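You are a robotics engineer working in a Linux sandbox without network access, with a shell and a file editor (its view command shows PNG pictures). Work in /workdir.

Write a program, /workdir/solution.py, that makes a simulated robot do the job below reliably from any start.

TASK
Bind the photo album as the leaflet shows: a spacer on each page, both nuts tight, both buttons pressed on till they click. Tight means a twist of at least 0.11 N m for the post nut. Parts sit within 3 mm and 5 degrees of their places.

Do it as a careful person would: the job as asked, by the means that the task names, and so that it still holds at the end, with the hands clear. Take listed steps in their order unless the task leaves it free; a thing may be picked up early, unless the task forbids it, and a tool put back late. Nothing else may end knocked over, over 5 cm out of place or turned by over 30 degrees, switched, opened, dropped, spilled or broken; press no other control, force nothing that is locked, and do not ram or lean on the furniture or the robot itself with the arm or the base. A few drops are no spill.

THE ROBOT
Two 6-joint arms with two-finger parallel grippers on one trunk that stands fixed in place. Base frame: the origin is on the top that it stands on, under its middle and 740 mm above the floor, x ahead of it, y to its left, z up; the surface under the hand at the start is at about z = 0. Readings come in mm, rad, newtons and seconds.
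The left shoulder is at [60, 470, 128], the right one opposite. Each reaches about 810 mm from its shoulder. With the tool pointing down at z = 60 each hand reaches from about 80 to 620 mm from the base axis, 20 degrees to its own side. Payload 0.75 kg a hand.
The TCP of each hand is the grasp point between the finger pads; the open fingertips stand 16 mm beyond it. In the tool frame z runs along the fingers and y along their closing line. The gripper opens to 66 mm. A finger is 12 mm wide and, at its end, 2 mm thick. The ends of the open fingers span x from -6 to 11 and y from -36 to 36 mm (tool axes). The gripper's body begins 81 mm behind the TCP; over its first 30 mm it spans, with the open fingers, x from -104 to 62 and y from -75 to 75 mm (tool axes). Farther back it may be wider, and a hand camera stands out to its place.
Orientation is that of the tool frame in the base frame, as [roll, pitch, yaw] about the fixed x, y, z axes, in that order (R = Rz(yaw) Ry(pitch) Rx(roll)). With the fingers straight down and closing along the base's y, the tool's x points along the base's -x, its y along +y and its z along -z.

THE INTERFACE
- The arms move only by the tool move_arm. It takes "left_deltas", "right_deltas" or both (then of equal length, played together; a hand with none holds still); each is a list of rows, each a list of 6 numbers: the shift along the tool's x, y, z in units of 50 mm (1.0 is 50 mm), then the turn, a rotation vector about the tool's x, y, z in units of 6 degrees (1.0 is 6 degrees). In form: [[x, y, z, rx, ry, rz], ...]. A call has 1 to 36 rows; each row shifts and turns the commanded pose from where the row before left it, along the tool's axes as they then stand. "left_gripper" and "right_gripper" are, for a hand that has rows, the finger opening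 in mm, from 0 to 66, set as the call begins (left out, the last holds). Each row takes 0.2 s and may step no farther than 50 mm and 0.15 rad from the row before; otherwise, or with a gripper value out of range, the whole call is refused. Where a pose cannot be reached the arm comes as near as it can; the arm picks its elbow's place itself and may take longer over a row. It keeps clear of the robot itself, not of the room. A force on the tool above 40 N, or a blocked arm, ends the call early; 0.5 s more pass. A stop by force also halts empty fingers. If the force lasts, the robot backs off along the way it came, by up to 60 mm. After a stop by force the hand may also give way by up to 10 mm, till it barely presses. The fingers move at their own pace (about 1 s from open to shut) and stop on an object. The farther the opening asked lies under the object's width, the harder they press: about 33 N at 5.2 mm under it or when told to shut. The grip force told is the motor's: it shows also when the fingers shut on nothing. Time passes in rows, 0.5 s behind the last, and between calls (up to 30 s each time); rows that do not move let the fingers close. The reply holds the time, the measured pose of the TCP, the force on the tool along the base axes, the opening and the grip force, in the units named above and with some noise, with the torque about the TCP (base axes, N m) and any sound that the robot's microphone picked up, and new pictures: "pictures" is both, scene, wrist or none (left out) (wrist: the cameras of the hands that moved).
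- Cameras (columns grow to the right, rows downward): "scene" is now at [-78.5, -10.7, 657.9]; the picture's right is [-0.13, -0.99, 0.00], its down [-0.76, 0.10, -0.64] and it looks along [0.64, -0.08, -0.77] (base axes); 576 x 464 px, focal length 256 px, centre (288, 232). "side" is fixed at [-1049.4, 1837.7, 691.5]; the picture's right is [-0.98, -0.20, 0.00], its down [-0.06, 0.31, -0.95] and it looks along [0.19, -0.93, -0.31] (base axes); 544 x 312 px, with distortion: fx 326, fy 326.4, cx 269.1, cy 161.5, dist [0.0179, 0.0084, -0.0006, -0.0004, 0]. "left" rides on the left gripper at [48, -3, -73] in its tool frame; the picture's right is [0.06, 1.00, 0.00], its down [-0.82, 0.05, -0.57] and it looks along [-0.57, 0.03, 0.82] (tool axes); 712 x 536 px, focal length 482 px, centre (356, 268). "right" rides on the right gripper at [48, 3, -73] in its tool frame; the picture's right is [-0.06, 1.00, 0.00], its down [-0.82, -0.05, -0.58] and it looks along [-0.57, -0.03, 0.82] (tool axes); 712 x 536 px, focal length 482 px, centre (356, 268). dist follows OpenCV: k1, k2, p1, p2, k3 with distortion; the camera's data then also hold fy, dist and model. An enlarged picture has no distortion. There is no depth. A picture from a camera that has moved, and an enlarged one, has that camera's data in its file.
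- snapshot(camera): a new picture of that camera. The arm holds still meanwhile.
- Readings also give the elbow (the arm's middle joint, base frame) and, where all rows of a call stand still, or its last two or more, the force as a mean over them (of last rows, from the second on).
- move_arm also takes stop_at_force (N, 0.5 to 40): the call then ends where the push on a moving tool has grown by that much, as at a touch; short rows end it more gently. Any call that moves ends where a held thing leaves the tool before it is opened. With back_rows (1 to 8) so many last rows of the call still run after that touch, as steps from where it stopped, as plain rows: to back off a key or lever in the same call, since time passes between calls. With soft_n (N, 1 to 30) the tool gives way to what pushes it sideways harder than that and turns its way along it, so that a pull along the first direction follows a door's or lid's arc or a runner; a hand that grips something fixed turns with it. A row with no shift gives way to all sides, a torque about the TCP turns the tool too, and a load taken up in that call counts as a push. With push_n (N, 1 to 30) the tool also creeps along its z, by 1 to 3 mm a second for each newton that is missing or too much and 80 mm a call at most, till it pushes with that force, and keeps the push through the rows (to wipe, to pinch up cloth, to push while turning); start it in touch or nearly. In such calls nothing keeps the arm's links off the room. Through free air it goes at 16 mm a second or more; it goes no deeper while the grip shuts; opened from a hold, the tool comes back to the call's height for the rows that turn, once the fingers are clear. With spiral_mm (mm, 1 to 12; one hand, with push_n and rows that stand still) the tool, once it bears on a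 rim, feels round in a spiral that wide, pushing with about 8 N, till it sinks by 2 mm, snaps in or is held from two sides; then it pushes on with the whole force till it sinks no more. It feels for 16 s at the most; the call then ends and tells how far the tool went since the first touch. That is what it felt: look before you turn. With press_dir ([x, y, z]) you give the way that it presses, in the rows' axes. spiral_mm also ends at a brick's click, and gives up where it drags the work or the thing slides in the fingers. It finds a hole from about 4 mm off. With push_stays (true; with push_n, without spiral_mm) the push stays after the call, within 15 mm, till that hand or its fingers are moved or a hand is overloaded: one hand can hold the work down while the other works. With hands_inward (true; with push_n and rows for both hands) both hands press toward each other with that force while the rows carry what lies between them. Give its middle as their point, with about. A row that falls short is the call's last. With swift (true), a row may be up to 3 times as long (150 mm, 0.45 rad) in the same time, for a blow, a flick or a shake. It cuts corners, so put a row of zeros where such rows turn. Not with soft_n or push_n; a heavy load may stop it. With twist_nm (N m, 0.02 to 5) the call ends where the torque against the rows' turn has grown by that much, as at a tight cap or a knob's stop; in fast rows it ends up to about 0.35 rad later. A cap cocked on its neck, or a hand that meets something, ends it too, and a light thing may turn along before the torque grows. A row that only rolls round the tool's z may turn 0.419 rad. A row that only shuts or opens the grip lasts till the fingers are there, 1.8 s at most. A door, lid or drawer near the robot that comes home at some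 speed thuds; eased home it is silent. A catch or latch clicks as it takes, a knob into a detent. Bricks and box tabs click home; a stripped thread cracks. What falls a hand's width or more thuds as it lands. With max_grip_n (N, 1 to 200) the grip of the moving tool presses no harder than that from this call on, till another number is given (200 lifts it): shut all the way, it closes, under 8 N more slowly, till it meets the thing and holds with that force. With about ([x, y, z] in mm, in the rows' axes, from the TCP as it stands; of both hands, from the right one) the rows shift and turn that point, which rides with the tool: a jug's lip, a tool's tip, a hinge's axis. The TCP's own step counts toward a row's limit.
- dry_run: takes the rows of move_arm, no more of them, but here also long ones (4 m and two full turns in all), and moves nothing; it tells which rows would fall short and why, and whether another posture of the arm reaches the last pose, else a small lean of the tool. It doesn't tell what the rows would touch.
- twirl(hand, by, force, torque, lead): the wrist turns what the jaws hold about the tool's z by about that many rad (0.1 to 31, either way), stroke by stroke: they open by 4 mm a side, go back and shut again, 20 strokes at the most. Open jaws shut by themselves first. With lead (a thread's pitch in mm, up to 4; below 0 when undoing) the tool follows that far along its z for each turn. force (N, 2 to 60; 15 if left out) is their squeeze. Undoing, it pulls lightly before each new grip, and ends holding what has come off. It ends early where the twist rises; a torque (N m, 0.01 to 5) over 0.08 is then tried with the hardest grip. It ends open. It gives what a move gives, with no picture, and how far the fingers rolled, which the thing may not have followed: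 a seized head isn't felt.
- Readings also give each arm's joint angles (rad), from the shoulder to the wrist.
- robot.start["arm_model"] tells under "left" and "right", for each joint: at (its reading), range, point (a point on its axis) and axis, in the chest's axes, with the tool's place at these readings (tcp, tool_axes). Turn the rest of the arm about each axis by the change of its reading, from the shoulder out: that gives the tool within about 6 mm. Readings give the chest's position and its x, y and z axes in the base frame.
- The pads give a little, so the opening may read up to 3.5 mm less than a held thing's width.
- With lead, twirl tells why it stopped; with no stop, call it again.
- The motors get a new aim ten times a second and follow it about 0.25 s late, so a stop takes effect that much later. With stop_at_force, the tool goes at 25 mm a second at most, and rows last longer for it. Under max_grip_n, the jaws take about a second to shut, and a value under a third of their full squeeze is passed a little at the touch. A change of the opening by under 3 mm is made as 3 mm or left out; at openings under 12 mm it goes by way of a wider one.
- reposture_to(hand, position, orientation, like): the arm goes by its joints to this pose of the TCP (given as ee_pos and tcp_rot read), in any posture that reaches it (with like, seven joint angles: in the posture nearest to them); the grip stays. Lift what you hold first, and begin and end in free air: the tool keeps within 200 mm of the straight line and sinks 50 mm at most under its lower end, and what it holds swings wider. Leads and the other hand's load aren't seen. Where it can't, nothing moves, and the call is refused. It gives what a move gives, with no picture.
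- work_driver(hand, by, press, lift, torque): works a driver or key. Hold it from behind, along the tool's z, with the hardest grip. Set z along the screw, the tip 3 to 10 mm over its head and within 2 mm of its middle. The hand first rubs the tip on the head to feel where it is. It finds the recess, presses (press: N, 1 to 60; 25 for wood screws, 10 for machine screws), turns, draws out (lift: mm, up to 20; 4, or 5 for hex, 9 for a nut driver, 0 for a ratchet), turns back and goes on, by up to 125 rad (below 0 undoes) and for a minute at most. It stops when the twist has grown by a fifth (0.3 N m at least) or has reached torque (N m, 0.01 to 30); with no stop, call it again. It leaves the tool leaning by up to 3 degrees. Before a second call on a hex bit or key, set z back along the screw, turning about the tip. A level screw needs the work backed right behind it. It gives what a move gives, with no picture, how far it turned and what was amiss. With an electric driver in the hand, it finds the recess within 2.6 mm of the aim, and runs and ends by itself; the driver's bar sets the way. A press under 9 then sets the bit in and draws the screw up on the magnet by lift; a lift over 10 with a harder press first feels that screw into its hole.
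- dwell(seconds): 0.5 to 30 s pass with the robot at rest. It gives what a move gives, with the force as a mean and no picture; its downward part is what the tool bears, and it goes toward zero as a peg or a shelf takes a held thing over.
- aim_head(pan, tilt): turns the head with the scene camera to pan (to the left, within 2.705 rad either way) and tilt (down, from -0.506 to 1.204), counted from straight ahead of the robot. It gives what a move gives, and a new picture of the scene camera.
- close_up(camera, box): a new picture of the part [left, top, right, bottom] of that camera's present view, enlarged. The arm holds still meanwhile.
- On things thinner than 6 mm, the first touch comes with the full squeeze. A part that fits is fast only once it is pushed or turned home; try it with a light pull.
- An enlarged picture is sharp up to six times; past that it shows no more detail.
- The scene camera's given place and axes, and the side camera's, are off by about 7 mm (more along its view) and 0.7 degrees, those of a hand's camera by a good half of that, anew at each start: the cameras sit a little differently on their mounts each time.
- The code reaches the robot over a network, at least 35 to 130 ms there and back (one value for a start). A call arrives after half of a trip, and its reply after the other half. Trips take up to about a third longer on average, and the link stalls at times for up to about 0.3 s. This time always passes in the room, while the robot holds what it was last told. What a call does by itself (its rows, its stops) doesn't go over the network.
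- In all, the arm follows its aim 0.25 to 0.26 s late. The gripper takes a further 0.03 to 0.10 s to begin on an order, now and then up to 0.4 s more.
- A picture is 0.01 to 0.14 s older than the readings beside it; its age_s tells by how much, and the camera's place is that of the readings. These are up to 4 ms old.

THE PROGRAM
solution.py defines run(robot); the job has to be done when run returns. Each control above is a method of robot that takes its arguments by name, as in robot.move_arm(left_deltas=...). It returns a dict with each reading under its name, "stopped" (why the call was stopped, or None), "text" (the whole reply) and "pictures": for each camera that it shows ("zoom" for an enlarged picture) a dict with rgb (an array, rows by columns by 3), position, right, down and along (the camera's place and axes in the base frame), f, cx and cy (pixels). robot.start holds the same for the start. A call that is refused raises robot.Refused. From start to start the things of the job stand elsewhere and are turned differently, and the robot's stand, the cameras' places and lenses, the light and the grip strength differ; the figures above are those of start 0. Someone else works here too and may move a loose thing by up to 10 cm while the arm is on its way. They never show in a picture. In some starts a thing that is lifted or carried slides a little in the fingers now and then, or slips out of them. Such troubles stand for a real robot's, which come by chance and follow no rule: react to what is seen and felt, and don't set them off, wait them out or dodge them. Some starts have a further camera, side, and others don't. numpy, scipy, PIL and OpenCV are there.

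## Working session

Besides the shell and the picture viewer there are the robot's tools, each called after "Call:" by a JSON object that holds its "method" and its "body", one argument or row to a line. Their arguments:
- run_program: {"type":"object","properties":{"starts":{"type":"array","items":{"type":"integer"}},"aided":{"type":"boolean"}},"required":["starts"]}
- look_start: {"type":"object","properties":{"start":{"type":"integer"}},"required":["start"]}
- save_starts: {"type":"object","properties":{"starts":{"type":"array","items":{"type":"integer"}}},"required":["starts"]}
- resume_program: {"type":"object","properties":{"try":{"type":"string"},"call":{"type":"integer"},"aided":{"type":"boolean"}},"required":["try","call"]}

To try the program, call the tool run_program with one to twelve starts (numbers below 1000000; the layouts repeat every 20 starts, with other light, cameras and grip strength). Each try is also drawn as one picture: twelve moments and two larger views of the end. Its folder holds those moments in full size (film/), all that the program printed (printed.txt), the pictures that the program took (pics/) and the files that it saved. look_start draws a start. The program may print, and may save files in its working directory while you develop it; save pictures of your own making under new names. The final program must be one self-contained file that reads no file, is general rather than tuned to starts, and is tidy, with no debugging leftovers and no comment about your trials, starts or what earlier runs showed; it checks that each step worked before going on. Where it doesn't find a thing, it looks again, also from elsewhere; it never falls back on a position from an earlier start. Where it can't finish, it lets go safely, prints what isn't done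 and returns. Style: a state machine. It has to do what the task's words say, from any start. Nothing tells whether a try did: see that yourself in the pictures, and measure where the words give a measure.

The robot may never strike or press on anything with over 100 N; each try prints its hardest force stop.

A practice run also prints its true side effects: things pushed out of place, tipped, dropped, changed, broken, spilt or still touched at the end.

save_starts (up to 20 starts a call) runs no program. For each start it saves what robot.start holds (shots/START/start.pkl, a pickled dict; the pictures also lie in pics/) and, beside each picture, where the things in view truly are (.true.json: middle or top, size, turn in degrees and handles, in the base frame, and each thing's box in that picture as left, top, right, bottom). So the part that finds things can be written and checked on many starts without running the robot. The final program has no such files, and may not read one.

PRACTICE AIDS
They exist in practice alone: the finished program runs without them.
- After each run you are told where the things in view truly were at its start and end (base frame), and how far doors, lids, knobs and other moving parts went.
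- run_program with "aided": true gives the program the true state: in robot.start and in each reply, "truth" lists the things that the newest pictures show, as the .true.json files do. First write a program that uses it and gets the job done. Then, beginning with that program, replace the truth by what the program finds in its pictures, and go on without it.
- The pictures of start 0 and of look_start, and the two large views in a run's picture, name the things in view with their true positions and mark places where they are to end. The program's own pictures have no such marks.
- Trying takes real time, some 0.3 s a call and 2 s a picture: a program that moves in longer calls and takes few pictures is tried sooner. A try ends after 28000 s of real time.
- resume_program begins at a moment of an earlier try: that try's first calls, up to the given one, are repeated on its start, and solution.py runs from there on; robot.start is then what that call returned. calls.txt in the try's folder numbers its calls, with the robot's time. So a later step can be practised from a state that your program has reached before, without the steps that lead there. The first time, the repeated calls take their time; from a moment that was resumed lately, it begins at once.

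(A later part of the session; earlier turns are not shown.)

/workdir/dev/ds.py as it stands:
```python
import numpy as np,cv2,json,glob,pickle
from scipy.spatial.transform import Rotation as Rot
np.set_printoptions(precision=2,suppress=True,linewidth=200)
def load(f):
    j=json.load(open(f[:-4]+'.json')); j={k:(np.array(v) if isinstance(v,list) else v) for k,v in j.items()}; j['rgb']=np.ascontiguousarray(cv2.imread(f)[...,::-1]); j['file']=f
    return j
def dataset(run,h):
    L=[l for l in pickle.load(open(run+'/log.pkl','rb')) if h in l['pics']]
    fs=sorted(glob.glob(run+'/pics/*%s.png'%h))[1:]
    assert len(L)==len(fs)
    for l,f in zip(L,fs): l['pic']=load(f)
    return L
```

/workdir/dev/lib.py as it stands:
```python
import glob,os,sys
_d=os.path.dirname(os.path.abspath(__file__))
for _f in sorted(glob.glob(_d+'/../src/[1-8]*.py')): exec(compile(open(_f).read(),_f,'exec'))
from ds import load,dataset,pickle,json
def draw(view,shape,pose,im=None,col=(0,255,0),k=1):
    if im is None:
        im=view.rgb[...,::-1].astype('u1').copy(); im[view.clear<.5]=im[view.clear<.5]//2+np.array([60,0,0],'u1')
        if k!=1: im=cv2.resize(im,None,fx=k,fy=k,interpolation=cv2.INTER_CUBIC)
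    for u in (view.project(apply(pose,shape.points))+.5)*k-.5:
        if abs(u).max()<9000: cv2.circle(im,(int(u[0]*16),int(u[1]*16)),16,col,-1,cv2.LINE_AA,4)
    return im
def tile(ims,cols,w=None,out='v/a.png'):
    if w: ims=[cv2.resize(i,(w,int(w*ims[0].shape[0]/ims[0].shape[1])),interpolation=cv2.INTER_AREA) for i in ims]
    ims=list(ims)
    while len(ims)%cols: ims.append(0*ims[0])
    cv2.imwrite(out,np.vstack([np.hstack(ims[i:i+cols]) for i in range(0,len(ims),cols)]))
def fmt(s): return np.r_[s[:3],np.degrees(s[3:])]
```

```bash
cd /workdir && echo $PYTHONPATH; export OMP_NUM_THREADS=1 && python3 dev/r1.py 023 11 left 83 112 | cut -c1-230; echo; python3 dev/r1.py 023 11 left 180 214 | cut -c1-230
```

```text
83 14 dcmd [  679.5   945.  -1414.9    -0.9   487.   -877.4] dq [  686.1   924.8 -1408.6   -23.    490.1  -853.3] lag [ -1.1  15.3 -27.4  -2.    8.5  -8.6] pos [395.1  14.  103.4] F [-8.4 11.8 -2.8]
84  3 dcmd [-12.6 -25.7  77.4  20.1 -71.4 -16.5] dq [ -7.4   2.6  42.9  15.2 -58.2 -18.8] lag [ -6.3 -13.    7.1   2.9  -4.7  -6.4] pos [398.   11.9  89. ] F [  7.5 -10.    2.4]
85  2 dcmd [  0.1 -13.2  48.    9.3 -34.5  10. ] dq [ -0.2  -2.7  44.8   6.  -35.1   1.2] lag [ -6.  -23.5  10.3   6.2  -4.2   2.4] pos [396.   12.8  77. ] F [  8.8 -13.5  -0.1]
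86  1 dcmd [  0.   -0.9  11.6   3.6 -10.7   4.4] dq [ -0.6  -3.9  16.5  10.2 -16.3  -1.4] lag [ -5.4 -20.4   5.4  -0.4   1.5   8.2] pos [394.6  11.8  74.2] F [  9.5 -13.8   0.5]
87  1 dcmd [  0.   -0.8  11.5  -5.7 -10.5   4.9] dq [ -0.2  -6.3  21.2  -1.8 -15.9   7.4] lag [ -5.2 -15.   -4.3  -4.3   6.8   5.7] pos [394.4  12.9  71.4] F [  8.9 -12.   -0.3]
88  1 dcmd [-0.   1.7  6.9 -1.7 -8.5  1. ] dq [ 0.6 -0.4  2.5 -6.3 -0.3  2.9] lag [ -5.8 -12.9   0.2   0.3  -1.4   3.8] pos [394.9  13.8  70.9] F [ 2.8 -3.  -1.2]
89  1 dcmd [-0.   3.   4.4  3.7 -7.5 -0.3] dq [-0.4  1.  -2.9  2.9 -2.1  1.5] lag [ -5.4 -10.9   7.5   1.2  -6.7   2. ] pos [395.2  12.8  71.2] F [ 4.4 -6.   0.8]
90  1 dcmd [  0.    0.   10.    2.4 -10.1  -1.2] dq [ -0.2  -1.4   5.8   0.5 -10.2   0.2] lag [-5.2 -9.5 11.7  3.  -6.6  0.6] pos [395.7  12.1  70.3] F [ 5.8 -7.3  1.5]
91  1 dcmd [  0.   -2.4  14.5   2.5 -12.2  -1.4] dq [ -1.2  -3.8  10.8   2.3 -10.2   1. ] lag [-4.  -8.1 15.4  3.2 -8.6 -1.9] pos [395.8  12.3  69.2] F [ 4.5 -7.6  4. ]
92  1 dcmd [  0.   -2.1  14.    3.8 -12.   -2.8] dq [-1.1  0.1  8.5  4.3 -9.3 -2.2] lag [ -2.9 -10.3  20.9   2.8 -11.3  -2.4] pos [395.6  12.2  66.6] F [ 4.6 -6.5  2. ]
93  2 dcmd [ 0.  0. -0. -0.  0. -0.] dq [ 0.1 -0.2  1.4 -0.  -1.2  0.2] lag [ -3.  -10.1  19.5   2.8 -10.1  -2.6] pos [395.5  12.2  66.3] F [ 5.3 -6.9  1.8]
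94  2 dcmd [ -0.   -5.5 -43.3   0.1  48.7  -1.1] dq [ -0.2  -1.9 -12.    3.   37.1   1.5] lag [ -2.8 -13.7 -11.8  -0.1   1.5  -5.3] pos [392.4  15.7  70.8] F [-1.7  2.4 -3.6]
95  1 dcmd [ -0.   -1.1 -24.6   0.   25.7  -0.6] dq [ -0.4   1.1 -25.4   0.5  27.1  -1.1] lag [ -2.4 -15.9 -11.   -0.5   0.1  -4.8] pos [392.5  15.8  77.8] F [-3.2  3.7 -3.4]
96  3 dcmd [ 10.1  19.1 -50.1 -21.4  28.2  -9.1] dq [  5.9  -1.9 -52.9 -24.3  30.4  -7.8] lag [ 1.7  5.1 -8.2  2.4 -2.1 -6.1] pos [396.5  12.8  95. ] F [-3.2  5.7 -0.6]
97  2 dcmd [  0.1  -4.9  32.5   8.3 -27.7   2.7] dq [  0.    0.3  14.1   6.6 -23.4  -0.9] lag [ 1.8 -0.1 10.2  4.2 -6.5 -2.5] pos [396.5  10.5  90.6] F [ 4.3 -4.6  2.8]
98  2 dcmd [  0.1  -6.9  36.2   1.1 -29.3   2.6] dq [ -0.    2.4  27.6   0.8 -24.4   0.9] lag [  1.9  -9.4  18.9   4.5 -11.4  -0.8] pos [395.9  11.1  80.9] F [ 4.5 -5.9  2.8]
99  1 dcmd [  0.   -4.2  22.4   0.3 -18.1   1.8] dq [ -0.4  -1.2  30.4   0.2 -22.8  -0.6] lag [  2.3 -12.5  10.9   4.6  -6.7   1.6] pos [395.   12.7  72.4] F [ 7.2 -8.8  1.4]
100  1 dcmd [-0.   0.9  8.4  1.  -9.2  1.5] dq [ -0.1   0.2  22.3   3.5 -22.3   0.5] lag [  2.5 -11.8  -3.    2.1   6.4   2.6] pos [394.2  12.7  65.6] F [  7.2 -10.5   0.6]
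101  1 dcmd [-0.   2.2  5.9 -2.4 -8.   1.4] dq [ 0.3  0.1  5.5 -0.5 -8.4  0.6] lag [ 2.2 -9.7 -2.6  0.2  6.8  3.4] pos [394.4  12.3  63.9] F [  7.5 -10.    1.1]
102  1 dcmd [-0.   1.   8.2 -2.6 -9.1  1.3] dq [ 0.4 -0.2  0.4 -1.2  1.4  0.5] lag [ 1.8 -8.5  5.2 -1.2 -3.8  4.2] pos [394.2  12.6  63.9] F [ 3.  -3.1  0.4]
103  1 dcmd [-0.   2.2  6.  -2.5 -8.1  1.3] dq [-0.4 -0.5  2.   0.6 -7.4 -2.2] lag [ 2.2 -5.9  9.1 -4.4 -4.4  7.8] pos [394.9  11.8  63.6] F [ 5.3 -6.4  2.4]
104  1 dcmd [  0.   -0.6  11.1  -2.3 -10.4   2.4] dq [ 0.2  0.4  9.2 -0.1 -9.7  0.6] lag [ 2.  -6.9 11.  -6.6 -5.1  9.6] pos [394.7  11.9  60.6] F [ 4.7 -7.8  1.4]
105  2 dcmd [-0.  0. -0.  0.  0. -0.] dq [-0.1 -0.3  1.3 -0.  -1.  -0.1] lag [ 2.1 -6.5  9.7 -6.6 -4.2  9.6] pos [394.7  12.   60.4] F [ 2.6 -3.8  1.2]
106  2 dcmd [ -0.    3.2  17.5  -1.9 -20.5   3.4] dq [  0.9   1.   10.2  -6.1 -15.    7.2] lag [ 1.2 -4.3 17.1 -2.5 -9.7  5.8] pos [395.6  11.9  56.9] F [ 4.  -4.3  2.3]
107  2 dcmd [  0.    1.7  16.7   3.1 -18.6  -1.1] dq [  0.7  -1.2  18.2  -2.3 -20.9   2. ] lag [ 0.5 -1.4 15.5  2.8 -7.3  2.7] pos [395.6  11.9  52.2] F [ 3.8 -4.6  2.6]
108  1 dcmd [  0.    0.5  12.9   3.4 -13.5  -1.9] dq [ -0.5   0.9  16.1   1.5 -15.8  -0. ] lag [ 1.  -1.8 12.2  4.7 -5.   0.9] pos [395.1  12.5  46.9] F [ 3.4 -4.1  2.1]
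109  1 dcmd [ 0.   1.6  7.1  3.1 -8.9 -2.3] dq [ 1.5  0.   8.1  0.4 -8.8  1.8] lag [-0.5 -0.1 11.3  7.4 -5.  -3.3] pos [394.2  12.1  44.5] F [ 3.5 -3.7  2. ]
110  1 dcmd [ 0.   2.2  6.1 -1.7 -8.3 -1.6] dq [ 0.1  0.6  7.4 -0.1 -7.9  0.4] lag [-0.6  1.5 10.   5.8 -5.4 -5.4] pos [394.   12.3  42. ] F [ 2.6 -3.9  1.7]
111  3 dcmd [  0.  -26.1 -68.7   0.6  94.8  -3.6] dq [  0.3  -2.8 -49.7   3.5  89.1  -6.9] lag [ -0.9 -21.9  -9.    2.8   0.3  -2. ] pos [390.1  16.5  58.1] F [-0.1  1.8 -3.8]
112  1 dcmd [  0.   -3.8 -19.7   0.1  23.5  -0.9] dq [ -0.1  -4.4 -17.6   0.1  22.   -1. ] lag [ -0.8 -21.2 -11.1   2.8   1.8  -1.9] pos [390.1  16.6  65.8] F [-0.6  0.1 -4.1]

180  9 dcmd [ 509.2  456.3 -737.2  -28.1  303.6  539.8] dq [ 510.3  423.4 -718.8  -39.2  295.5  538.4] lag [  0.3  20.6 -34.2  -1.3  13.3   6.2] pos [372.2  16.2 111. ] F [-7.2 11.5 -3.2]
181  5 dcmd [-16.1  22.1  52.9  40.2 -61.  -25.8] dq [-13.6  31.2  19.1  41.1 -49.8 -15.6] lag [-2.2 11.5 -0.4 -2.1  2.2 -3.9] pos [374.3  11.7  87.6] F [-0.4 -0.8  2.2]
182  2 dcmd [  0.   -5.6  34.1  10.3 -29.9 -26.4] dq [  0.    5.3  29.8   5.8 -26.4 -27.2] lag [-2.2  0.6  4.   2.4 -1.3 -3.1] pos [372.5  12.3  75.7] F [ 3.4 -5.5  2.1]
183  1 dcmd [-0.   1.1  8.1 -1.3 -9.2 -0.4] dq [  0.4   0.5   9.8  -0.  -10.3  -1.2] lag [-2.7  1.2  2.3  1.1 -0.2 -2.3] pos [372.2  12.3  72.5] F [ 3.5 -4.8  2. ]
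184  1 dcmd [-0.   1.6  7.  -3.  -8.6  0.8] dq [-0.4  0.5  6.4 -0.  -6.9 -0.1] lag [-2.3  2.3  2.9 -1.9 -1.9 -1.5] pos [372.3  12.5  70.3] F [ 3.1 -4.9  1.8]
185  1 dcmd [-0.   2.   6.3 -2.  -8.3  0.5] dq [  0.3  -0.9   9.5  -3.  -13.2  -0.9] lag [-2.7  5.2 -0.2 -0.9  3.  -0.1] pos [372.9  12.3  68. ] F [ 3.6 -4.4  2.1]
186  1 dcmd [-0.   0.8  8.6 -0.2 -9.4  1. ] dq [-0.4  0.5  5.5 -1.1 -8.   0.1] lag [-2.3  5.6  2.8 -0.1  1.6  0.9] pos [373.4  12.3  66.1] F [ 2.6 -4.2  3.1]
187  1 dcmd [ -0.    0.3   9.7   2.  -10.    0.5] dq [ 0.1  0.3  8.9 -0.1 -9.1  0.5] lag [-2.4  5.6  3.7  1.9  0.7  0.8] pos [373.2  12.5  63.3] F [ 2.9 -4.2  2.2]
188  2 dcmd [0. 0. 0. 0. 0. 0.] dq [-0.  -0.9  2.7 -0.  -1.8  0. ] lag [-2.4  6.5  1.   1.9  2.5  0.8] pos [373.1  12.7  63. ] F [ 2.9 -2.3  1.8]
189  2 dcmd [  0.1 -15.2 -25.5   0.2  40.6  -1.5] dq [ 0.7  0.1 -8.7  0.  29.4 -0.4] lag [ -2.9  -8.8 -15.9   2.1  13.8  -0.4] pos [370.7  15.7  65.5] F [-0.4  1.  -4.4]
190  1 dcmd [  0.1  -6.5 -14.7   0.1  21.2  -0.8] dq [  0.4  -0.6 -14.4   0.9  24.1  -0.6] lag [ -3.2 -14.7 -16.2   1.3  10.8  -0.6] pos [369.6  16.7  70.1] F [-0.2  0.1 -5. ]
191  4 dcmd [ 12.6  29.1 -88.9 -26.8  62.   14.9] dq [  5.    3.1 -90.1 -21.8  71.7   3.5] lag [  4.4  11.3 -15.   -3.7   1.1  10.7] pos [373.8  13.3  95.6] F [-7.6 11.9 -2.7]
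192  3 dcmd [ 11.4  41.7 -48.1 -25.2  39.5  15.7] dq [ 15.1  45.3 -52.6 -31.1  41.3  25.8] lag [  0.7   7.7 -10.5   2.2  -0.6   0.7] pos [372.5  11.3  86.7] F [-7.6 13.4 -1.7]
193  2 dcmd [  0.1  -0.7  24.6  -0.5 -24.3  -3.6] dq [ -0.1  -0.9   8.5   3.  -25.1  -1.2] lag [ 0.8  7.8  5.5 -1.3  0.2 -1.7] pos [373.8   8.2  84.5] F [ 1.8 -2.6  2.1]
194  2 dcmd [  0.1  -7.8  36.5  -3.9 -28.5   1.2] dq [  0.6   2.4  34.1  -0.9 -26.2   1.4] lag [ 0.4 -2.4  7.9 -4.3 -2.2 -1.9] pos [372.6   9.8  73. ] F [ 3.9 -7.1  1.4]
195  1 dcmd [  0.1  -3.9  17.6  -4.8 -13.6   0.5] dq [ -0.4   0.1  17.5  -4.6 -14.9  -2.8] lag [ 0.8 -6.3  7.9 -4.5 -0.8  1.5] pos [373.1  11.1  67.8] F [ 4.6 -7.4  1.6]
196  1 dcmd [  0.   -1.2  12.4   0.1 -11.2   1.3] dq [-0.1 -0.5  3.1 -2.6 -4.5 -1.7] lag [ 1.  -7.  17.2 -1.8 -7.5  4.5] pos [373.7  11.2  67.2] F [ 4.8 -8.6  6.2]
197  2 dcmd [ 0.  0. -0. -0.  0. -0.] dq [ 0.6 -1.   2.3 -1.6 -2.1  2.8] lag [ 0.4 -6.  14.9 -0.2 -5.4  1.7] pos [373.7  11.2  67.1] F [ 5.7 -9.6  6. ]
198  2 dcmd [  0.  -14.  -27.    0.1  40.8  -4.2] dq [ 1.2 -0.2 -1.9 -0.3 33.2 -0.6] lag [ -0.8 -19.8 -10.2   0.2   2.3  -1.8] pos [369.9  16.1  68. ] F [ 0.9  0.9 -3.7]
199  1 dcmd [  0.   -5.8 -15.8   0.   21.5  -2.2] dq [ -0.2  -3.8 -16.2   0.7  22.9   0.7] lag [ -0.7 -21.8  -9.8  -0.5   0.8  -4.7] pos [369.4  16.8  75. ] F [-0.2 -1.1 -5.1]
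200  3 dcmd [ -8.3  16.  -50.1  15.5  17.1 -10. ] dq [ -4.5  -1.1 -51.1  14.5  16.5 -13. ] lag [-4.4 -4.7 -8.9  0.5  1.4 -1.6] pos [372.9  10.5  90.4] F [-4.7  7.9 -2.4]
201  2 dcmd [  0.   -5.3  33.6  -2.9 -27.7   8. ] dq [  0.2   0.3  19.4  -0.5 -26.2   0.2] lag [ -4.6 -10.3   5.4  -2.   -0.2   6.2] pos [373.6   9.4  84.4] F [ 6.  -9.6  2.3]
202  2 dcmd [  0.   -3.7  29.8  -3.7 -25.6   6.3] dq [ -0.9   1.3  25.5  -0.4 -24.6   1.4] lag [ -3.7 -15.3   9.6  -5.3  -1.1  11.2] pos [373.8  10.1  76. ] F [  6.5 -11.    1.7]
203  1 dcmd [  0.1  -4.5  20.   -1.  -15.1   4.6] dq [ -0.   -1.5  22.1  -7.1 -16.   11.6] lag [ -3.6 -18.2   7.6   0.8  -0.2   4.2] pos [374.2  12.1  70.4] F [  7.9 -12.1   0.1]
204  1 dcmd [  0.   -0.6  11.4   8.3 -11.3  -2.7] dq [-0.5 -0.3 10.7  3.3 -8.2  0.3] lag [ -3.1 -18.6   8.2   5.8  -3.2   1.2] pos [373.5  12.5  67.3] F [  8.1 -12.6   1.2]
205  1 dcmd [ 0.   1.5  7.3  6.4 -9.2 -2.9] dq [ 0.2 -2.6  5.7  9.7 -4.9  0.4] lag [ -3.3 -14.5   9.8   2.5  -7.5  -2.1] pos [371.7  11.5  66.9] F [ 4.9 -7.4  0.8]
206  1 dcmd [ 0.   1.9  6.4 -4.  -8.4 -1.1] dq [-1.1  1.   4.5  0.5 -9.9 -0.4] lag [ -2.2 -13.5  11.8  -2.   -6.   -2.7] pos [372.6  11.   65. ] F [ 6.5 -9.2  1.2]
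207  1 dcmd [  0.   -0.4  11.   -1.7 -10.7  -1.4] dq [ -0.1  -1.   16.7   1.2 -12.6  -4. ] lag [ -2.  -12.9   6.2  -4.9  -4.1  -0.1] pos [371.8  11.9  60.6] F [ 3.4 -6.7  0.4]
208  1 dcmd [-0.   3.   4.5 -3.5 -7.3  1. ] dq [-0.6 -1.4  5.2 -4.8 -9.5 -1.8] lag [-1.5 -8.5  5.5 -3.7 -1.9  2.6] pos [373.3  11.9  59.9] F [ 4.8 -8.3  1.8]
209  2 dcmd [ 0. -0.  0.  0. -0.  0.] dq [ 0.   0.1  0.2 -0.  -0.3  0. ] lag [-1.5 -8.6  5.3 -3.7 -1.6  2.6] pos [373.3  11.9  59.8] F [ 4.4 -8.2  1. ]
210  2 dcmd [  0.    2.2  15.3   2.4 -17.4   2.5] dq [  1.4   1.9   9.7  -2.6 -13.2   1.7] lag [-2.8 -8.2 10.9  1.4 -5.8  3.4] pos [373.2  11.5  55.9] F [ 5.9 -7.7  1.3]
211  1 dcmd [  0.    2.   10.5   0.8 -12.4   2. ] dq [ -0.2  -1.5  13.2  -0.7 -14.5   1.1] lag [-2.7 -4.7  8.1  2.9 -3.7  4.3] pos [373.3  11.7  52.8] F [ 5.2 -7.4  1.6]
212  1 dcmd [ 0.   0.9  8.5  1.9 -9.4  1.2] dq [ -1.8   0.8   8.3   6.  -11.   -0.5] lag [-0.8 -4.6  8.3 -1.3 -2.1  6. ] pos [373.2  11.5  49.8] F [ 4.7 -7.3  2.7]
213  1 dcmd [ 0.   0.7  9.   1.  -9.7  0.7] dq [ 0.6 -0.3  9.6 -0.1 -9.2  1.3] lag [-1.3 -3.6  7.7 -0.2 -2.6  5.4] pos [372.7  11.7  47.1] F [ 3.5 -6.5  0.9]
214  3 dcmd [  0.  -40.  -42.3   0.7  82.   -6.7] dq [  0.6 -25.  -21.6  -0.1  76.7   1.4] lag [ -1.9 -18.6 -12.9   0.6   2.7  -2.7] pos [368.   18.7  67.6] F [-1.1  1.3 -4.5]
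```

```bash
cd /workdir && grep -n "== THREAD the purple page" runs/023_start0/dbg.txt | head; grep -v "reply" runs/023_start0/dbg.txt | awk '/== THREAD the purple page/{c++} c>=1' | head -130 | cut -c1-170
```

```text
195:[329] == THREAD the purple page clock 534.0
258:[427] == THREAD the purple page clock 632.4
268:[459] == THREAD the purple page clock 668.1
332:[569] == THREAD the purple page clock 779.6
[329] == THREAD the purple page clock 534.0
[331] held 0.96 154 0.92 [ 0.73  1.69  0.22  0.05  0.   -1.75] 57.3 18.3
[332] held 0.96 155 0.96 [ 0.01  0.   -0.01  0.01  0.01  0.01] 57.3 19.2
[337]   above [ 0.76 -0.33  1.84  1.2  -0.32  2.63]
[338]   push [ 0.25 -1.28 -0.82  0.77 -1.28  0.56] [4.5, -7.8, 3.9]
[339]   push [-0.37 -0.7  -4.54  0.12 -0.7  -3.16] [4.7, -6.6, 1.8]
[340] held 0.93 134 0.6 [-0.04  0.04  1.28  0.37 -1.39  0.03] 57.3 18.7
[340]   holes [-0.35 -0.72 -4.67  0.2  -0.64 -0.39]
[340] STALL
[343] held 0.94 132 1.0 [-0.02  0.05  1.41  0.25 -1.64  0.09] 57.3 18.1
[344] held 0.98 137 1.0 [ 0.    0.   -0.   -0.02 -0.03 -0.  ] 57.3 18.6
[347]   above [ 0.81 -0.97  0.05  0.51 -0.96  1.09]
[348]   push [ 0.9  -1.07 -0.07  0.88 -1.06  1.44] [7.3, -9.7, 5.8]
[349]   push [ 1.03 -1.7  -0.57  1.03 -1.68  1.3 ] [6.1, -9.4, 7.2]
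[350] held 0.97 136 1.0 [-0.14  0.27 -0.43  0.23  0.72  0.3 ] 57.3 19.1
[350]   holes [ 1.11 -1.62 -0.16  1.75 -1.62  0.32]
[350] STALL
[354] held 0.96 132 1.0 [-0.02  0.04  0.82  0.16 -0.92  0.04] 57.3 17.8
[358]   above [ 1.47 -0.82  0.6   1.11 -0.79  3.09]
[359]   push [ 1.67 -0.89  0.3   1.56 -0.86  3.03] [7.5, -11.7, 2.5]
[360]   push [ 1.7  -1.01  0.19  1.76 -0.96  3.52] [7.8, -11.8, 4.3]
[361]   push [ 1.8  -1.09  0.21  2.21 -1.    4.86] [7.6, -10.3, 5.6]
[362]   push [ 1.73 -1.17  0.05  2.68 -1.05  5.27] [2.1, -4.3, 5.6]
[363]   push [ 1.8  -1.78 -0.88  2.59 -1.62  5.2 ] [6.3, -9.2, 8.5]
[364] held 0.91 140 0.62 [-0.26  0.63 -1.96  0.62  2.87  0.6 ] 57.0 17.7
[364]   holes [ 1.59 -1.47  0.14  3.61 -1.47  0.51]
[364] STALL
[368] held 0.95 134 1.0 [-0.07  0.07  1.17  0.21 -1.3   0.08] 57.0 17.7
[372]   above [ 0.56 -0.97  0.23  0.7  -0.91  4.2 ]
[373]   push [ 0.6  -1.    0.13  0.8  -0.92  4.6 ] [7.4, -11.6, 4.0]
[374]   push [ 0.8  -1.13  0.11  1.02 -1.03  4.82] [6.8, -11.1, 5.2]
[375]   push [ 0.96 -1.35  0.13  1.22 -1.24  5.33] [6.3, -9.4, 6.3]
[376] held 0.96 136 1.0 [-0.01  0.01 -0.05 -0.02  0.07 -0.  ] 57.0 17.5
[376]   holes [ 1.17 -1.46  0.13  1.44 -1.34  5.43]
[376] STALL
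[380] held 0.93 131 1.0 [ 0.01  0.   -0.04 -0.01  0.03  0.01] 57.0 17.3
[383]   above [ 0.08 -1.61  1.42 -0.11 -1.59  3.08]
[384]   push [-0.03 -1.6  -0.68 -0.17 -1.59  0.98] [8.9, -14.3, 1.5]
[385]   push [ 0.55 -0.48 -0.56  1.08 -0.48  0.36] [4.0, -4.1, 0.2]
[386]   push [ 0.69 -1.84 -3.09  1.32 -1.83 -1.33] [7.5, -11.6, 1.4]
[387]   push [ 0.72 -2.13 -3.87  1.35 -2.12 -2.1 ] [7.0, -10.7, 2.2]
[388]   push [ 0.61 -1.98 -8.52  0.88 -1.97 -6.72] [8.1, -12.7, 2.5]
[389] held 0.93 125 0.69 [-0.2   0.08  3.09  0.47 -3.4   0.11] 57.0 17.7
[389]   holes [ 0.65 -1.98 -8.79  0.88 -1.65  0.15]
[389] STALL
[391] held 0.94 126 0.92 [ 0.02 -0.01 -0.04 -0.    0.01  0.03] 57.0 17.5
[395]   above [ 0.93 -0.65  2.32  1.47 -0.66  2.75]
[396]   push [ 1.15 -0.55  2.03  1.68 -0.55  2.48] [4.4, -3.8, 0.5]
[397]   push [ 1.25 -0.99  1.9   1.81 -0.99  2.71] [8.2, -12.1, 3.0]
[398]   push [ 1.27 -1.24  0.2   1.77 -1.23  1.38] [8.3, -12.5, 3.8]
[399]   push [ 1.29 -1.3   0.17  1.72 -1.29  1.86] [8.1, -11.8, 6.8]
[400] held 0.98 130 1.0 [-0.02  0.03  0.36  0.05 -0.4   0.01] 57.0 17.9
[400]   holes [ 1.21 -1.29  0.13  1.66 -1.27  2.66]
[400] STALL
[402] SETBACK it does not go on
[402] == RECOVER the purple page clock 603.7
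[403] == SET_DOWN the purple page clock 604.8
[413] set [ 1.75 -1.66 -0.28] False
[415] == LOCATE the purple page clock 618.2
[417] examine the purple page [361.66 222.05  18.81] -> 0.96 198 0.96 purple [362.53 220.9   19.05] 0.07 -90.32
[417] == PICK the purple page clock 621.2
[424] down [ 1.16 -0.91 -0.59] False
[425] shut 57.3 18.7 [ 1.14 -0.96 -1.1 ]
[427] == THREAD the purple page clock 632.4
[428] SETBACK a place is out of the reach of the left hand
[428] == RECOVER the purple page clock 634.8
[434] == SET_DOWN the purple page clock 639.7
[445] set [ 2.2  -1.83 -1.19] True
[447] == LOCATE the purple page clock 653.7
[449] examine the purple page [362.53 220.9   19.05] -> 0.97 202 0.96 purple [364.42 219.55  18.86] 0.08 -89.57
[449] == PICK the purple page clock 656.7
[456] down [ 0.17 -0.98  0.6 ] False
[457] shut 57.0 17.0 [-0.45 -1.47 -1.  ]
[459] == THREAD the purple page clock 668.1
[461] held 0.97 138 0.93 [ 0.31 -0.18 -0.06 -0.08 -0.03  0.45] 57.0 17.1
[464]   above [ 2.39 -2.31  0.76  2.82 -2.25 -2.96]
[465]   push [ 2.48 -2.18  0.65  2.75 -2.14 -2.3 ] [7.1, -12.5, 5.6]
[466]   push [ 2.43 -2.12  0.66  2.5  -2.09 -2.02] [7.0, -10.9, 6.7]
[467] held 0.98 132 1.0 [-0.07  0.    1.55 -0.2  -1.73 -0.01] 57.0 16.5
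[467]   holes [ 2.45 -2.04  0.33  2.32 -2.03  1.26]
[467] STALL
[470] held 0.96 130 1.0 [ 0.01 -0.02  0.02  0.01 -0.01  0.01] 57.0 16.8
[474]   above [ 0.81 -2.1   0.19  0.85 -2.09  1.73]
[475]   push [ 1.09 -2.17 -0.    0.93 -2.15  2.06] [5.6, -9.9, 7.4]
[476] held 0.97 137 1.0 [ 0.    0.   -0.8   0.18  0.94 -0.02] 57.0 17.3
[476]   holes [ 1.24 -2.27  0.14  1.06 -2.26  0.49]
[476] STALL
[479] held 0.93 131 1.0 [-0.02 -0.01  0.01 -0.01  0.04  0.01] 57.0 17.2
[484]   above [ 0.27 -2.39  1.44  0.62 -2.37  3.45]
[485]   push [ 1.3  -2.11 -0.19  1.45 -2.09  2.12] [4.9, -9.6, 8.1]
[486] held 0.94 137 0.76 [ 0.03 -0.   -0.88  0.24  0.99 -0.  ] 57.0 16.9
[486]   holes [ 1.12 -2.44 -0.05  1.15 -2.44  0.21]
[486] STALL
[489] held 0.96 135 1.0 [ 0.02  0.    0.13 -0.04 -0.17 -0.02] 57.0 17.4
[495]   above [ 1.4  -1.35 -0.02  2.15 -1.3   3.41]
[496]   push [ 1.63 -1.54  0.    2.37 -1.49  3.44] [4.3, -4.8, 4.7]
[497]   push [ 1.78 -1.72 -0.03  2.47 -1.65  4.15] [6.1, -9.9, 7.3]
[498] held 0.96 137 0.87 [-0.01 -0.   -0.05  0.03  0.07 -0.  ] 57.0 17.0
[498]   holes [ 1.77 -1.84 -0.02  2.48 -1.76  4.24]
[498] STALL
[501] held 0.9 130 0.81 [-0.   -0.01 -0.03 -0.01  0.05 -0.  ] 57.0 16.9
[506]   above [-0.   -2.82  0.03 -0.07 -2.8   2.17]
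[507]   push [ 0.28 -2.86 -0.27 -0.23 -2.83  2.18] [4.9, -9.5, 7.7]
[508] held 0.97 150 0.96 [-0.02  0.   -0.89  0.17  1.07 -0.01] 57.0 17.0
[508]   holes [ 0.51 -3.03  0.03 -0.05 -3.03  0.26]
[508] STALL
[511] held 0.92 142 1.0 [-0.    0.    0.12 -0.09 -0.09  0.01] 57.0 17.5
[515]   above [ 1.7  -2.47  1.12  1.95 -2.46  2.83]
[516]   push [ 1.77 -2.33 -0.28  1.88 -2.31  1.94] [6.2, -9.8, 6.5]
[517] held 0.97 151 0.96 [ 0.01 -0.01 -0.26  0.14  0.25 -0.01] 57.0 17.4
[517]   holes [ 1.78 -2.44 -0.22  1.86 -2.43  1.47]
[517] STALL
[520] held 0.91 142 1.0 [ 0.02 -0.   -0.02 -0.06  0.01 -0.  ] 57.0 17.5
[526]   above [ 1.47 -1.3   1.23  2.89 -1.24  5.14]
[527]   push [ 1.11 -1.24  0.03  2.33 -1.17  4.08] [7.1, -9.6, 3.3]
[528]   push [ 1.21 -1.39  0.05  2.26 -1.3   4.62] [6.6, -8.8, 5.6]
[529]   push [ 1.3  -1.69  0.04  2.04 -1.58  5.24] [6.6, -7.3, 6.4]
[530] held 0.96 150 0.96 [-0.02  0.   -0.06  0.02  0.1  -0.01] 57.0 16.5
[530]   holes [ 1.54 -2.28  0.08  2.28 -2.16  5.34]
[530] STALL
[533] held 0.93 145 0.96 [ 0.02  0.   -0.06 -0.02  0.05  0.  ] 57.0 17.4
[537]   above [ 0.77 -1.88  2.25  1.4  -1.86  4.16]
[538]   push [-0.73 -1.49 -1.59 -0.03 -1.48 -0.18] [4.2, -6.2, 2.1]
[539]   push [-0.39 -1.92 -1.99  0.22 -1.91 -0.32] [2.7, -3.3, 2.2]
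[540]   push [ 0.5  -2.36 -4.62  0.77 -2.35 -3.36] [4.1, -6.1, 3.1]
[541] held 0.93 132 0.54 [-0.07 -0.07  1.41 -0.07 -1.56 -0.08] 57.0 16.8
[541]   holes [ 0.42 -2.4  -5.07  0.44 -2.32 -0.55]
[541] STALL
[543] SETBACK it does not go on
[543] == RECOVER the purple page clock 750.5
```

```bash
cd /workdir && export OMP_NUM_THREADS=1 && cat > dev/r2.py <<'E'
from lib import *
np.set_printoptions(precision=2,suppress=True,linewidth=220)
run,s=sys.argv[1],int(sys.argv[2]); pat=sys.argv[3].split(','); a=int(sys.argv[4]) if len(sys.argv)>4 else 0; b=int(sys.argv[5]) if len(sys.argv)>5 else 99999
C=pickle.load(open('runs/%s_start%d/calls.pkl'%(run,s),'rb'))
last={}
for i,(n,k,r) in enumerate(C):
    if not a<=i+1<=b: continue
    for t in r.get('truth') or []:
        if pat==['?']: print(i+1,t); continue
        if any(p in t['name'] for p in pat):
            v=(t.get('middle') or t.get('top'), t.get('turn'), t.get('size'))
            key=json.dumps(v)
            if last.get(t['name'])!=key: print(i+1,t['name'],{x:y for x,y in t.items() if x not in('name','box','handles')})
            last[t['name']]=key
E
python3 dev/r2.py 023 0 '?' 340 340 | cut -c1-250; cat runs/023_start0/*.txt | grep -i -m5 "truly" | cut -c1-300; ls runs/023_start0
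```

```text
340 {'name': 'album page', 'centre': [375.0, -30.0, 24.0], 'size': [170.0, 58.0, 5.0], 'yaw': -90.0, 'tilt': 0, 'foot_top_z': [22.0, 27.0]}
340 {'name': 'spacer strip', 'centre': [396.0, -29.0, 30.0], 'size': [170.0, 14.0, 3.0], 'yaw': -90.0, 'tilt': 0, 'foot_top_z': [28.0, 31.0]}
340 {'name': 'album page', 'centre': [374.0, -29.0, 29.0], 'size': [170.0, 58.0, 5.0], 'yaw': -90.0, 'tilt': 0, 'foot_top_z': [26.0, 32.0]}
340 {'name': 'spacer strip', 'centre': [397.0, -29.0, 40.0], 'size': [170.0, 14.0, 3.0], 'yaw': -90.0, 'tilt': 0, 'foot_top_z': [38.0, 41.0]}
340 {'name': 'album page', 'centre': [375.0, -29.0, 34.0], 'size': [170.0, 58.0, 5.0], 'yaw': -90.0, 'tilt': 0, 'foot_top_z': [31.0, 37.0]}
340 {'name': 'spacer strip', 'centre': [404.0, 332.0, 18.0], 'size': [170.0, 14.0, 3.0], 'yaw': 0.0, 'tilt': 0, 'foot_top_z': [17.0, 20.0]}
340 {'name': 'album page', 'centre': [375.0, -29.0, 39.0], 'size': [170.0, 58.0, 5.0], 'yaw': -90.0, 'tilt': 0, 'foot_top_z': [36.0, 42.0]}
340 {'name': 'spacer strip', 'centre': [397.0, -29.0, 25.0], 'size': [170.0, 14.0, 3.0], 'yaw': 90.0, 'tilt': 0, 'foot_top_z': [23.0, 27.0]}
340 {'name': 'album page', 'centre': [375.0, -30.0, 59.0], 'size': [170.0, 58.0, 5.0], 'yaw': -90.0, 'tilt': 2, 'foot_top_z': [54.0, 65.0]}
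340 {'name': 'spacer strip', 'centre': [397.0, -29.0, 35.0], 'size': [170.0, 14.0, 3.0], 'yaw': 90.0, 'tilt': 0, 'foot_top_z': [33.0, 36.0]}
340 {'name': 'front cover', 'centre': [442.0, -278.0, 21.0], 'size': [170.0, 58.0, 10.0], 'yaw': -89.0, 'tilt': 0, 'foot_top_z': [17.0, 26.0]}
340 {'name': 'post nut', 'centre': [292.0, 371.0, 14.0], 'size': [20.0, 20.0, 13.0], 'yaw': -90.0, 'tilt': 0, 'foot_top_z': [8.0, 21.0]}
340 {'name': 'post nut', 'centre': [163.0, 148.0, 7.0], 'size': [20.0, 20.0, 13.0], 'yaw': -20.0, 'tilt': 0, 'foot_top_z': [0.0, 13.0]}
340 {'name': 'snap button', 'centre': [305.0, -477.0, 6.0], 'size': [26.0, 26.0, 11.0], 'yaw': -11.0, 'tilt': 5, 'foot_top_z': [-1.0, 13.0]}
340 {'name': 'snap button', 'centre': [174.0, -208.0, 6.0], 'size': [26.0, 26.0, 11.0], 'yaw': -5.0, 'tilt': 0, 'foot_top_z': [0.0, 11.0]}
340 {'name': 'back cover', 'centre': [375.0, -29.0, 39.0], 'size': [170.0, 58.0, 42.0], 'yaw': -90.0, 'tilt': 0, 'foot_top_z': [18.0, 60.0]}
calls.pkl
calls.txt
dbg.txt
film
film.png
pics
printed.txt
solution.py
```

```bash
cd /workdir && export OMP_NUM_THREADS=1 && sed -i "s/v=(t.get('middle') or t.get('top'), t.get('turn'), t.get('size'))/v=(t.get('centre'), t.get('yaw'), t.get('tilt'))/; s/print(i+1,t\['name'\],{x:y for x,y in t.items() if x not in('name','box','handles')})/print(i+1,t['name'],*v,end=' | ')/" dev/r2.py && for s in 0 3 8 11 15 17 101 106; do echo "--- $s"; python3 dev/r2.py 023 $s 'back cover' | sed 's/back cover//g; s/\.0//g' | cut -c1-1500; echo; done
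```

```text
--- 0
4  [375, -30, 39] -90 0 | 93  [376, -30, 39] -90 1 | 94  [376, -30, 39] -90 0 | 144  [375, -30, 39] -90 0 | 175  [376, -30, 39] -90 0 | 176  [375, -30, 39] -90 0 | 179  [376, -30, 39] -90 0 | 184  [375, -29, 39] -90 0 | 263  [376, -29, 39] -90 0 | 264  [375, -29, 39] -90 0 | 269  [376, -29, 39] -90 2 | 270  [376, -29, 39] -90 1 | 271  [376, -29, 39] -90 0 | 296  [375, -29, 39] -90 0 | 298  [376, -30, 39] -90 0 | 301  [375, -29, 39] -90 0 | 341  [374, -29, 42] -90 2 | 342  [373, -27, 47] -90 5 | 343  [375, -30, 39] -90 0 | 351  [375, -29, 39] -90 0 | 363  [375, -30, 39] -90 0 | 390  [374, -29, 40] -90 3 | 391  [375, -29, 40] -89 3 | 396  [375, -30, 40] -89 2 | 398  [375, -30, 39] -90 0 | 468  [375, -29, 39] -90 0 | 476  [375, -30, 39] -90 0 | 477  [375, -29, 40] -90 1 | 478  [374, -28, 44] -90 3 | 479  [375, -29, 39] -90 0 | 485  [375, -29, 39] -90 1 | 486  [375, -30, 39] -90 0 | 487  [375, -29, 39] -90 0 | 488  [374, -29, 43] -91 3 | 489  [375, -29, 39] -90 0 | 496  [375, -30, 39] -90 0 | 509  [374, -29, 39] -90 0 | 510  [374, -28, 43] -90 3 | 511  [375, -29, 39] -90 0 | 516  [375, -30, 39] -90 0 | 518  [375, -29, 39] -90 0 | 529  [375, -30, 39] -90 0 | 542  [374, -29, 39] -90 1 | 543  [373, -29, 43] -90 4 | 544  [375, -30, 39] -90 0 | 575  [376, -30, 39] -90 1 | 577  [376, -30, 39] -90 2 | 578  [376, -30, 39] -90 0 | 614  [375, -30, 39] -90 0 | 615  [375, -29, 40] -90 1 | 616  [374, -28, 44] -91 3 | 617  [375, -30, 39] -90 0 | 633  [376, -30, 39] -90 0 | 645  [375, -29, 39] 

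--- 3
4  [375, -30, 39] -90 0 | 122  [374, -30, 39] -90 0 | 123  [375, -30, 39] -90 0 | 207  [376, -30, 39] -90 0 | 208  [376, -31, 39] -90 0 | 211  [375, -31, 39] -90 0 | 212  [375, -30, 39] -90 0 | 236  [374, -31, 40] -90 2 | 237  [374, -31, 42] -90 3 | 238  [375, -30, 39] -90 0 | 251  [373, -31, 41] -90 4 | 252  [373, -31, 44] -90 6 | 253  [376, -30, 40] -92 3 | 258  [376, -30, 40] -91 2 | 259  [376, -30, 41] -91 2 | 261  [376, -30, 40] -91 3 | 270  [376, -30, 41] -91 2 | 271  [375, -30, 39] -90 0 | 275  [374, -30, 39] -90 0 | 276  [375, -30, 39] -90 0 | 286  [374, -31, 39] -90 1 | 287  [373, -31, 42] -90 3 | 288  [375, -30, 39] -90 0 | 299  [375, -31, 39] -90 0 | 310  [375, -30, 39] -90 0 | 316  [374, -31, 40] -90 3 | 317  [372, -31, 43] -90 7 | 318  [375, -30, 40] -91 3 | 323  [375, -30, 40] -91 2 | 324  [375, -30, 39] -90 0 | 360  [376, -30, 39] -90 0 | 387  [375, -30, 39] -90 0 | 388  [375, -31, 41] -90 2 | 389  [374, -32, 45] -89 4 | 390  [376, -30, 39] -90 0 | 429  [375, -30, 39] -90 0 | 430  [375, -31, 39] -90 0 | 458  [376, -31, 39] -90 0 | 459  [376, -30, 39] -90 0 | 460  [375, -31, 39] -90 0 | 461  [375, -31, 41] -90 2 | 462  [374, -32, 45] -89 4 | 463  [375, -30, 39] -90 0 | 471  [375, -31, 39] -90 0 | 472  [374, -31, 42] -89 3 | 473  [375, -30, 39] -90 0 | 480  [376, -30, 39] -90 0 | 481  [375, -30, 39] -90 0 | 492  [375, -31, 39] -90 0 | 493  [374, -31, 43] -90 3 | 494  [375, -30, 39] -90 0 | 503  [375, -31, 39] -90 0 | 504  [374, -31, 41] -90 2 | 505  [373, -32, 46

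--- 8
4  [375, 20, 39] -90 0 | 85  [375, 21, 39] -90 0 | 116  [375, 20, 39] -90 0 | 144  [374, 21, 39] -90 0 | 170  [375, 20, 39] -90 0 | 230  [374, 21, 41] -90 2 | 231  [373, 21, 44] -90 5 | 232  [375, 21, 39] -90 0 | 240  [375, 20, 39] -90 0 | 274  [375, 21, 39] -90 0 | 338  [376, 21, 39] -90 0 | 339  [376, 20, 39] -90 0 | 340  [374, 21, 39] -90 1 | 341  [373, 21, 42] -90 3 | 342  [373, 22, 44] -90 4 | 343  [375, 20, 39] -90 0 | 355  [375, 21, 39] -90 0 | 356  [374, 22, 43] -90 3 | 357  [375, 21, 39] -90 0 | 368  [375, 20, 39] -90 0 | 369  [375, 21, 39] -90 0 | 370  [374, 21, 42] -90 2 | 371  [374, 22, 45] -90 4 | 372  [375, 20, 39] -90 0 | 381  [374, 21, 39] -90 0 | 382  [373, 21, 42] -90 4 | 383  [375, 21, 39] -90 0 | 392  [375, 20, 39] -90 0 | 394  [374, 21, 39] -90 0 | 395  [373, 21, 42] -90 5 | 396  [372, 22, 46] -90 6 | 397  [376, 20, 39] -90 0 | 426  [375, 20, 39] -90 0 | 427  [376, 20, 39] -90 0 | 461  [375, 21, 39] -90 0 | 462  [374, 21, 41] -90 2 | 463  [374, 22, 44] -90 4 | 464  [375, 21, 39] -90 0 | 486  [375, 20, 39] -90 0 | 487  [375, 21, 39] -90 0 | 488  [375, 21, 42] -90 2 | 489  [374, 22, 45] -91 4 | 490  [376, 20, 39] -90 0 | 498  [375, 21, 39] -90 0 | 508  [375, 20, 39] -90 0 | 511  [375, 21, 39] -90 0 | 512  [373, 21, 41] -90 5 | 513  [372, 22, 45] -90 8 | 514  [375, 21, 39] -90 0 | 519  [375, 20, 39] -90 0 | 521  [375, 21, 39] -90 0 | 522  [374, 21, 42] -90 2 | 523  [375, 21, 39] -90 0 | 530  [375, 20, 39] -90 0 | 532  [374, 21, 39] -90 0 | 533  [374, 22, 42]

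--- 11
4  [375, -30, 39] -90 0 | 94  [374, -29, 42] -90 2 | 95  [375, -29, 39] -90 0 | 100  [375, -30, 39] -90 0 | 106  [376, -30, 39] -90 0 | 110  [375, -30, 39] -90 0 | 189  [374, -29, 42] -90 2 | 190  [374, -28, 44] -90 4 | 191  [375, -30, 39] -90 0 | 198  [375, -29, 39] -90 0 | 205  [375, -30, 39] -90 0 | 210  [376, -30, 39] -90 0 | 213  [375, -30, 39] -90 0 | 235  [376, -30, 39] -90 0 | 238  [374, -29, 41] -90 2 | 239  [373, -28, 44] -90 4 | 240  [375, -30, 39] -90 0 | 245  [375, -29, 39] -90 0 | 246  [375, -30, 39] -90 0 | 250  [375, -29, 39] -90 0 | 251  [374, -29, 42] -90 2 | 252  [375, -29, 39] -90 0 | 258  [375, -30, 39] -90 0 | 261  [375, -29, 39] -90 0 | 262  [374, -29, 41] -90 2 | 263  [374, -28, 45] -90 4 | 264  [375, -30, 39] -90 0 | 358  [374, -29, 39] -90 0 | 359  [372, -29, 42] -90 7 | 360  [371, -28, 46] -90 8 | 361  [375, -30, 39] -90 0 | 368  [376, -30, 39] -90 0 | 369  [375, -29, 39] -90 0 | 370  [374, -29, 43] -91 3 | 371  [375, -30, 39] -90 0 | 380  [374, -29, 40] -90 1 | 381  [373, -28, 44] -91 4 | 382  [375, -30, 39] -90 0 | 390  [374, -29, 39] -90 0 | 391  [374, -29, 43] -90 3 | 392  [375, -30, 39] -90 0 | 404  [374, -29, 39] -90 0 | 405  [373, -29, 42] -90 6 | 406  [372, -28, 47] -90 8 | 407  [376, -30, 39] -90 0 | 415  [374, -29, 39] -90 1 | 416  [373, -29, 43] -90 5 | 417  [375, -29, 39] -90 0 | 425  [375, -30, 39] -90 0 | 426  [375, -29, 39] -90 0 | 427  [374, -29, 42] -90 2 | 428  [373, -28, 46] -90 5 | 429  [375, -30, 40] -91 3 | 473  [372, -28, 42] 

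--- 15
4  [375, -30, 39] -90 0 | 131  [375, -29, 39] -90 0 | 187  [375, -30, 39] -90 0 | 288  [375, -29, 39] -90 0 | 317  [376, -30, 39] -90 1 | 319  [376, -30, 39] -90 0 | 371  [375, -30, 39] -90 0 | 381  [376, -30, 39] -90 0 | 414  [375, -30, 39] -90 0 | 422  [376, -30, 39] -90 1 | 423  [377, -30, 41] -90 4 | 424  [376, -30, 39] -90 0 | 433  [376, -30, 39] -90 1 | 435  [376, -30, 39] -90 0 | 438  [376, -29, 39] -90 0 | 445  [376, -30, 39] -90 1 | 446  [376, -30, 39] -90 0 | 453  [375, -29, 39] -90 0 | 454  [376, -30, 39] -90 1 | 455  [375, -30, 39] -90 0 | 457  [376, -30, 39] -90 0 | 463  [376, -30, 39] -90 1 | 464  [376, -30, 39] -90 0 | 467  [376, -29, 39] -90 0 | 474  [376, -31, 39] -90 0 | 484  [376, -30, 39] -90 0 | 492  [375, -30, 39] -90 0 | 502  [376, -30, 39] -90 0 | 517  [375, -30, 39] -90 0 | 596  [376, -30, 39] -90 0 | 597  [376, -30, 39] -90 1 | 598  [376, -30, 39] -90 0 | 610  [375, -30, 39] -90 0 | 619  [376, -30, 39] -90 0 | 622  [375, -30, 39] -90 0 | 630  [376, -30, 39] -90 0 | 633  [375, -30, 39] -90 0 | 641  [376, -30, 39] -90 0 | 644  [375, -30, 39] -90 0 | 652  [376, -29, 39] -90 0 | 655  [375, -30, 39] -90 0 | 662  [376, -29, 39] -90 0 | 665  [375, -30, 39] -90 0 | 680  [376, -29, 39] -90 0 | 683  [375, -30, 39] -90 0 | 697  [376, -29, 39] -90 0 | 

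--- 17
4  [375, -30, 39] -90 0 | 

--- 101
4  [325, 20, 39] -90 0 | 96  [326, 20, 39] -90 0 | 121  [325, 20, 39] -90 0 | 267  [326, 20, 39] -90 0 | 269  [325, 20, 39] -90 0 | 291  [326, 20, 39] -90 0 | 293  [325, 20, 39] -90 0 | 297  [326, 20, 39] -90 0 | 298  [326, 21, 39] -90 0 | 324  [326, 20, 39] -90 0 | 329  [325, 20, 39] -90 0 | 330  [326, 20, 39] -90 0 | 371  [325, 19, 39] -90 0 | 372  [325, 20, 39] -90 0 | 449  [324, 19, 42] -90 2 | 450  [324, 18, 45] -89 4 | 451  [325, 20, 39] -90 0 | 457  [326, 20, 39] -90 0 | 459  [326, 21, 39] -90 0 | 461  [325, 20, 39] -90 0 | 462  [324, 19, 41] -90 2 | 463  [323, 18, 45] -89 5 | 464  [325, 20, 39] -90 0 | 472  [326, 20, 39] -90 0 | 473  [325, 19, 39] -90 0 | 474  [325, 19, 42] -90 2 | 475  [326, 20, 39] -90 0 | 485  [325, 19, 39] -90 0 | 486  [325, 20, 39] -90 0 | 495  [325, 19, 39] -90 0 | 496  [325, 20, 39] -90 0 | 532  [326, 20, 40] -90 2 | 533  [326, 20, 39] -90 2 | 534  [326, 20, 39] -90 0 | 564  [326, 21, 39] -90 0 | 575  [325, 20, 39] -90 0 | 595  [326, 20, 39] -90 0 | 610  [325, 20, 39] -90 0 | 617  [326, 20, 39] -90 0 | 640  [380, 164, 35] 103 20 | 687  [386, 163, 45] 96 20 | 688  [418, 135, 54] 59 27 | 689  [363, 75, 64] -44 34 | 690  [362, 74, 64] -45 34 | 691  [345, 82, 91] -54 35 | 692  [178, 8, 165] -48 35 | 693  [181, -59, 64] -50 31 | 694  [185, -79, 21] -51 0 | 696  [186, -77, 21] -52 0 | 731  [178, -77, 37] -52 3 | 732  [198, -73, 69] -50 3 | 733  [396, 54, 41] 1 8 | 734  [395, 54, 41] 1 8 | 735  [405, 58, 49] 0 4 | 736  [411, 61, 58] 0 2 | 737  [407, 5

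--- 106
4  [325, 20, 39] -90 0 | 286  [325, 19, 40] -90 1 | 287  [325, 19, 42] -90 3 | 294  [325, 20, 39] -90 0 | 329  [326, 20, 39] -90 0 | 330  [325, 20, 39] -90 0 | 357  [326, 20, 39] -90 0 | 383  [326, 20, 39] -90 1 | 384  [326, 20, 39] -90 0 | 
```

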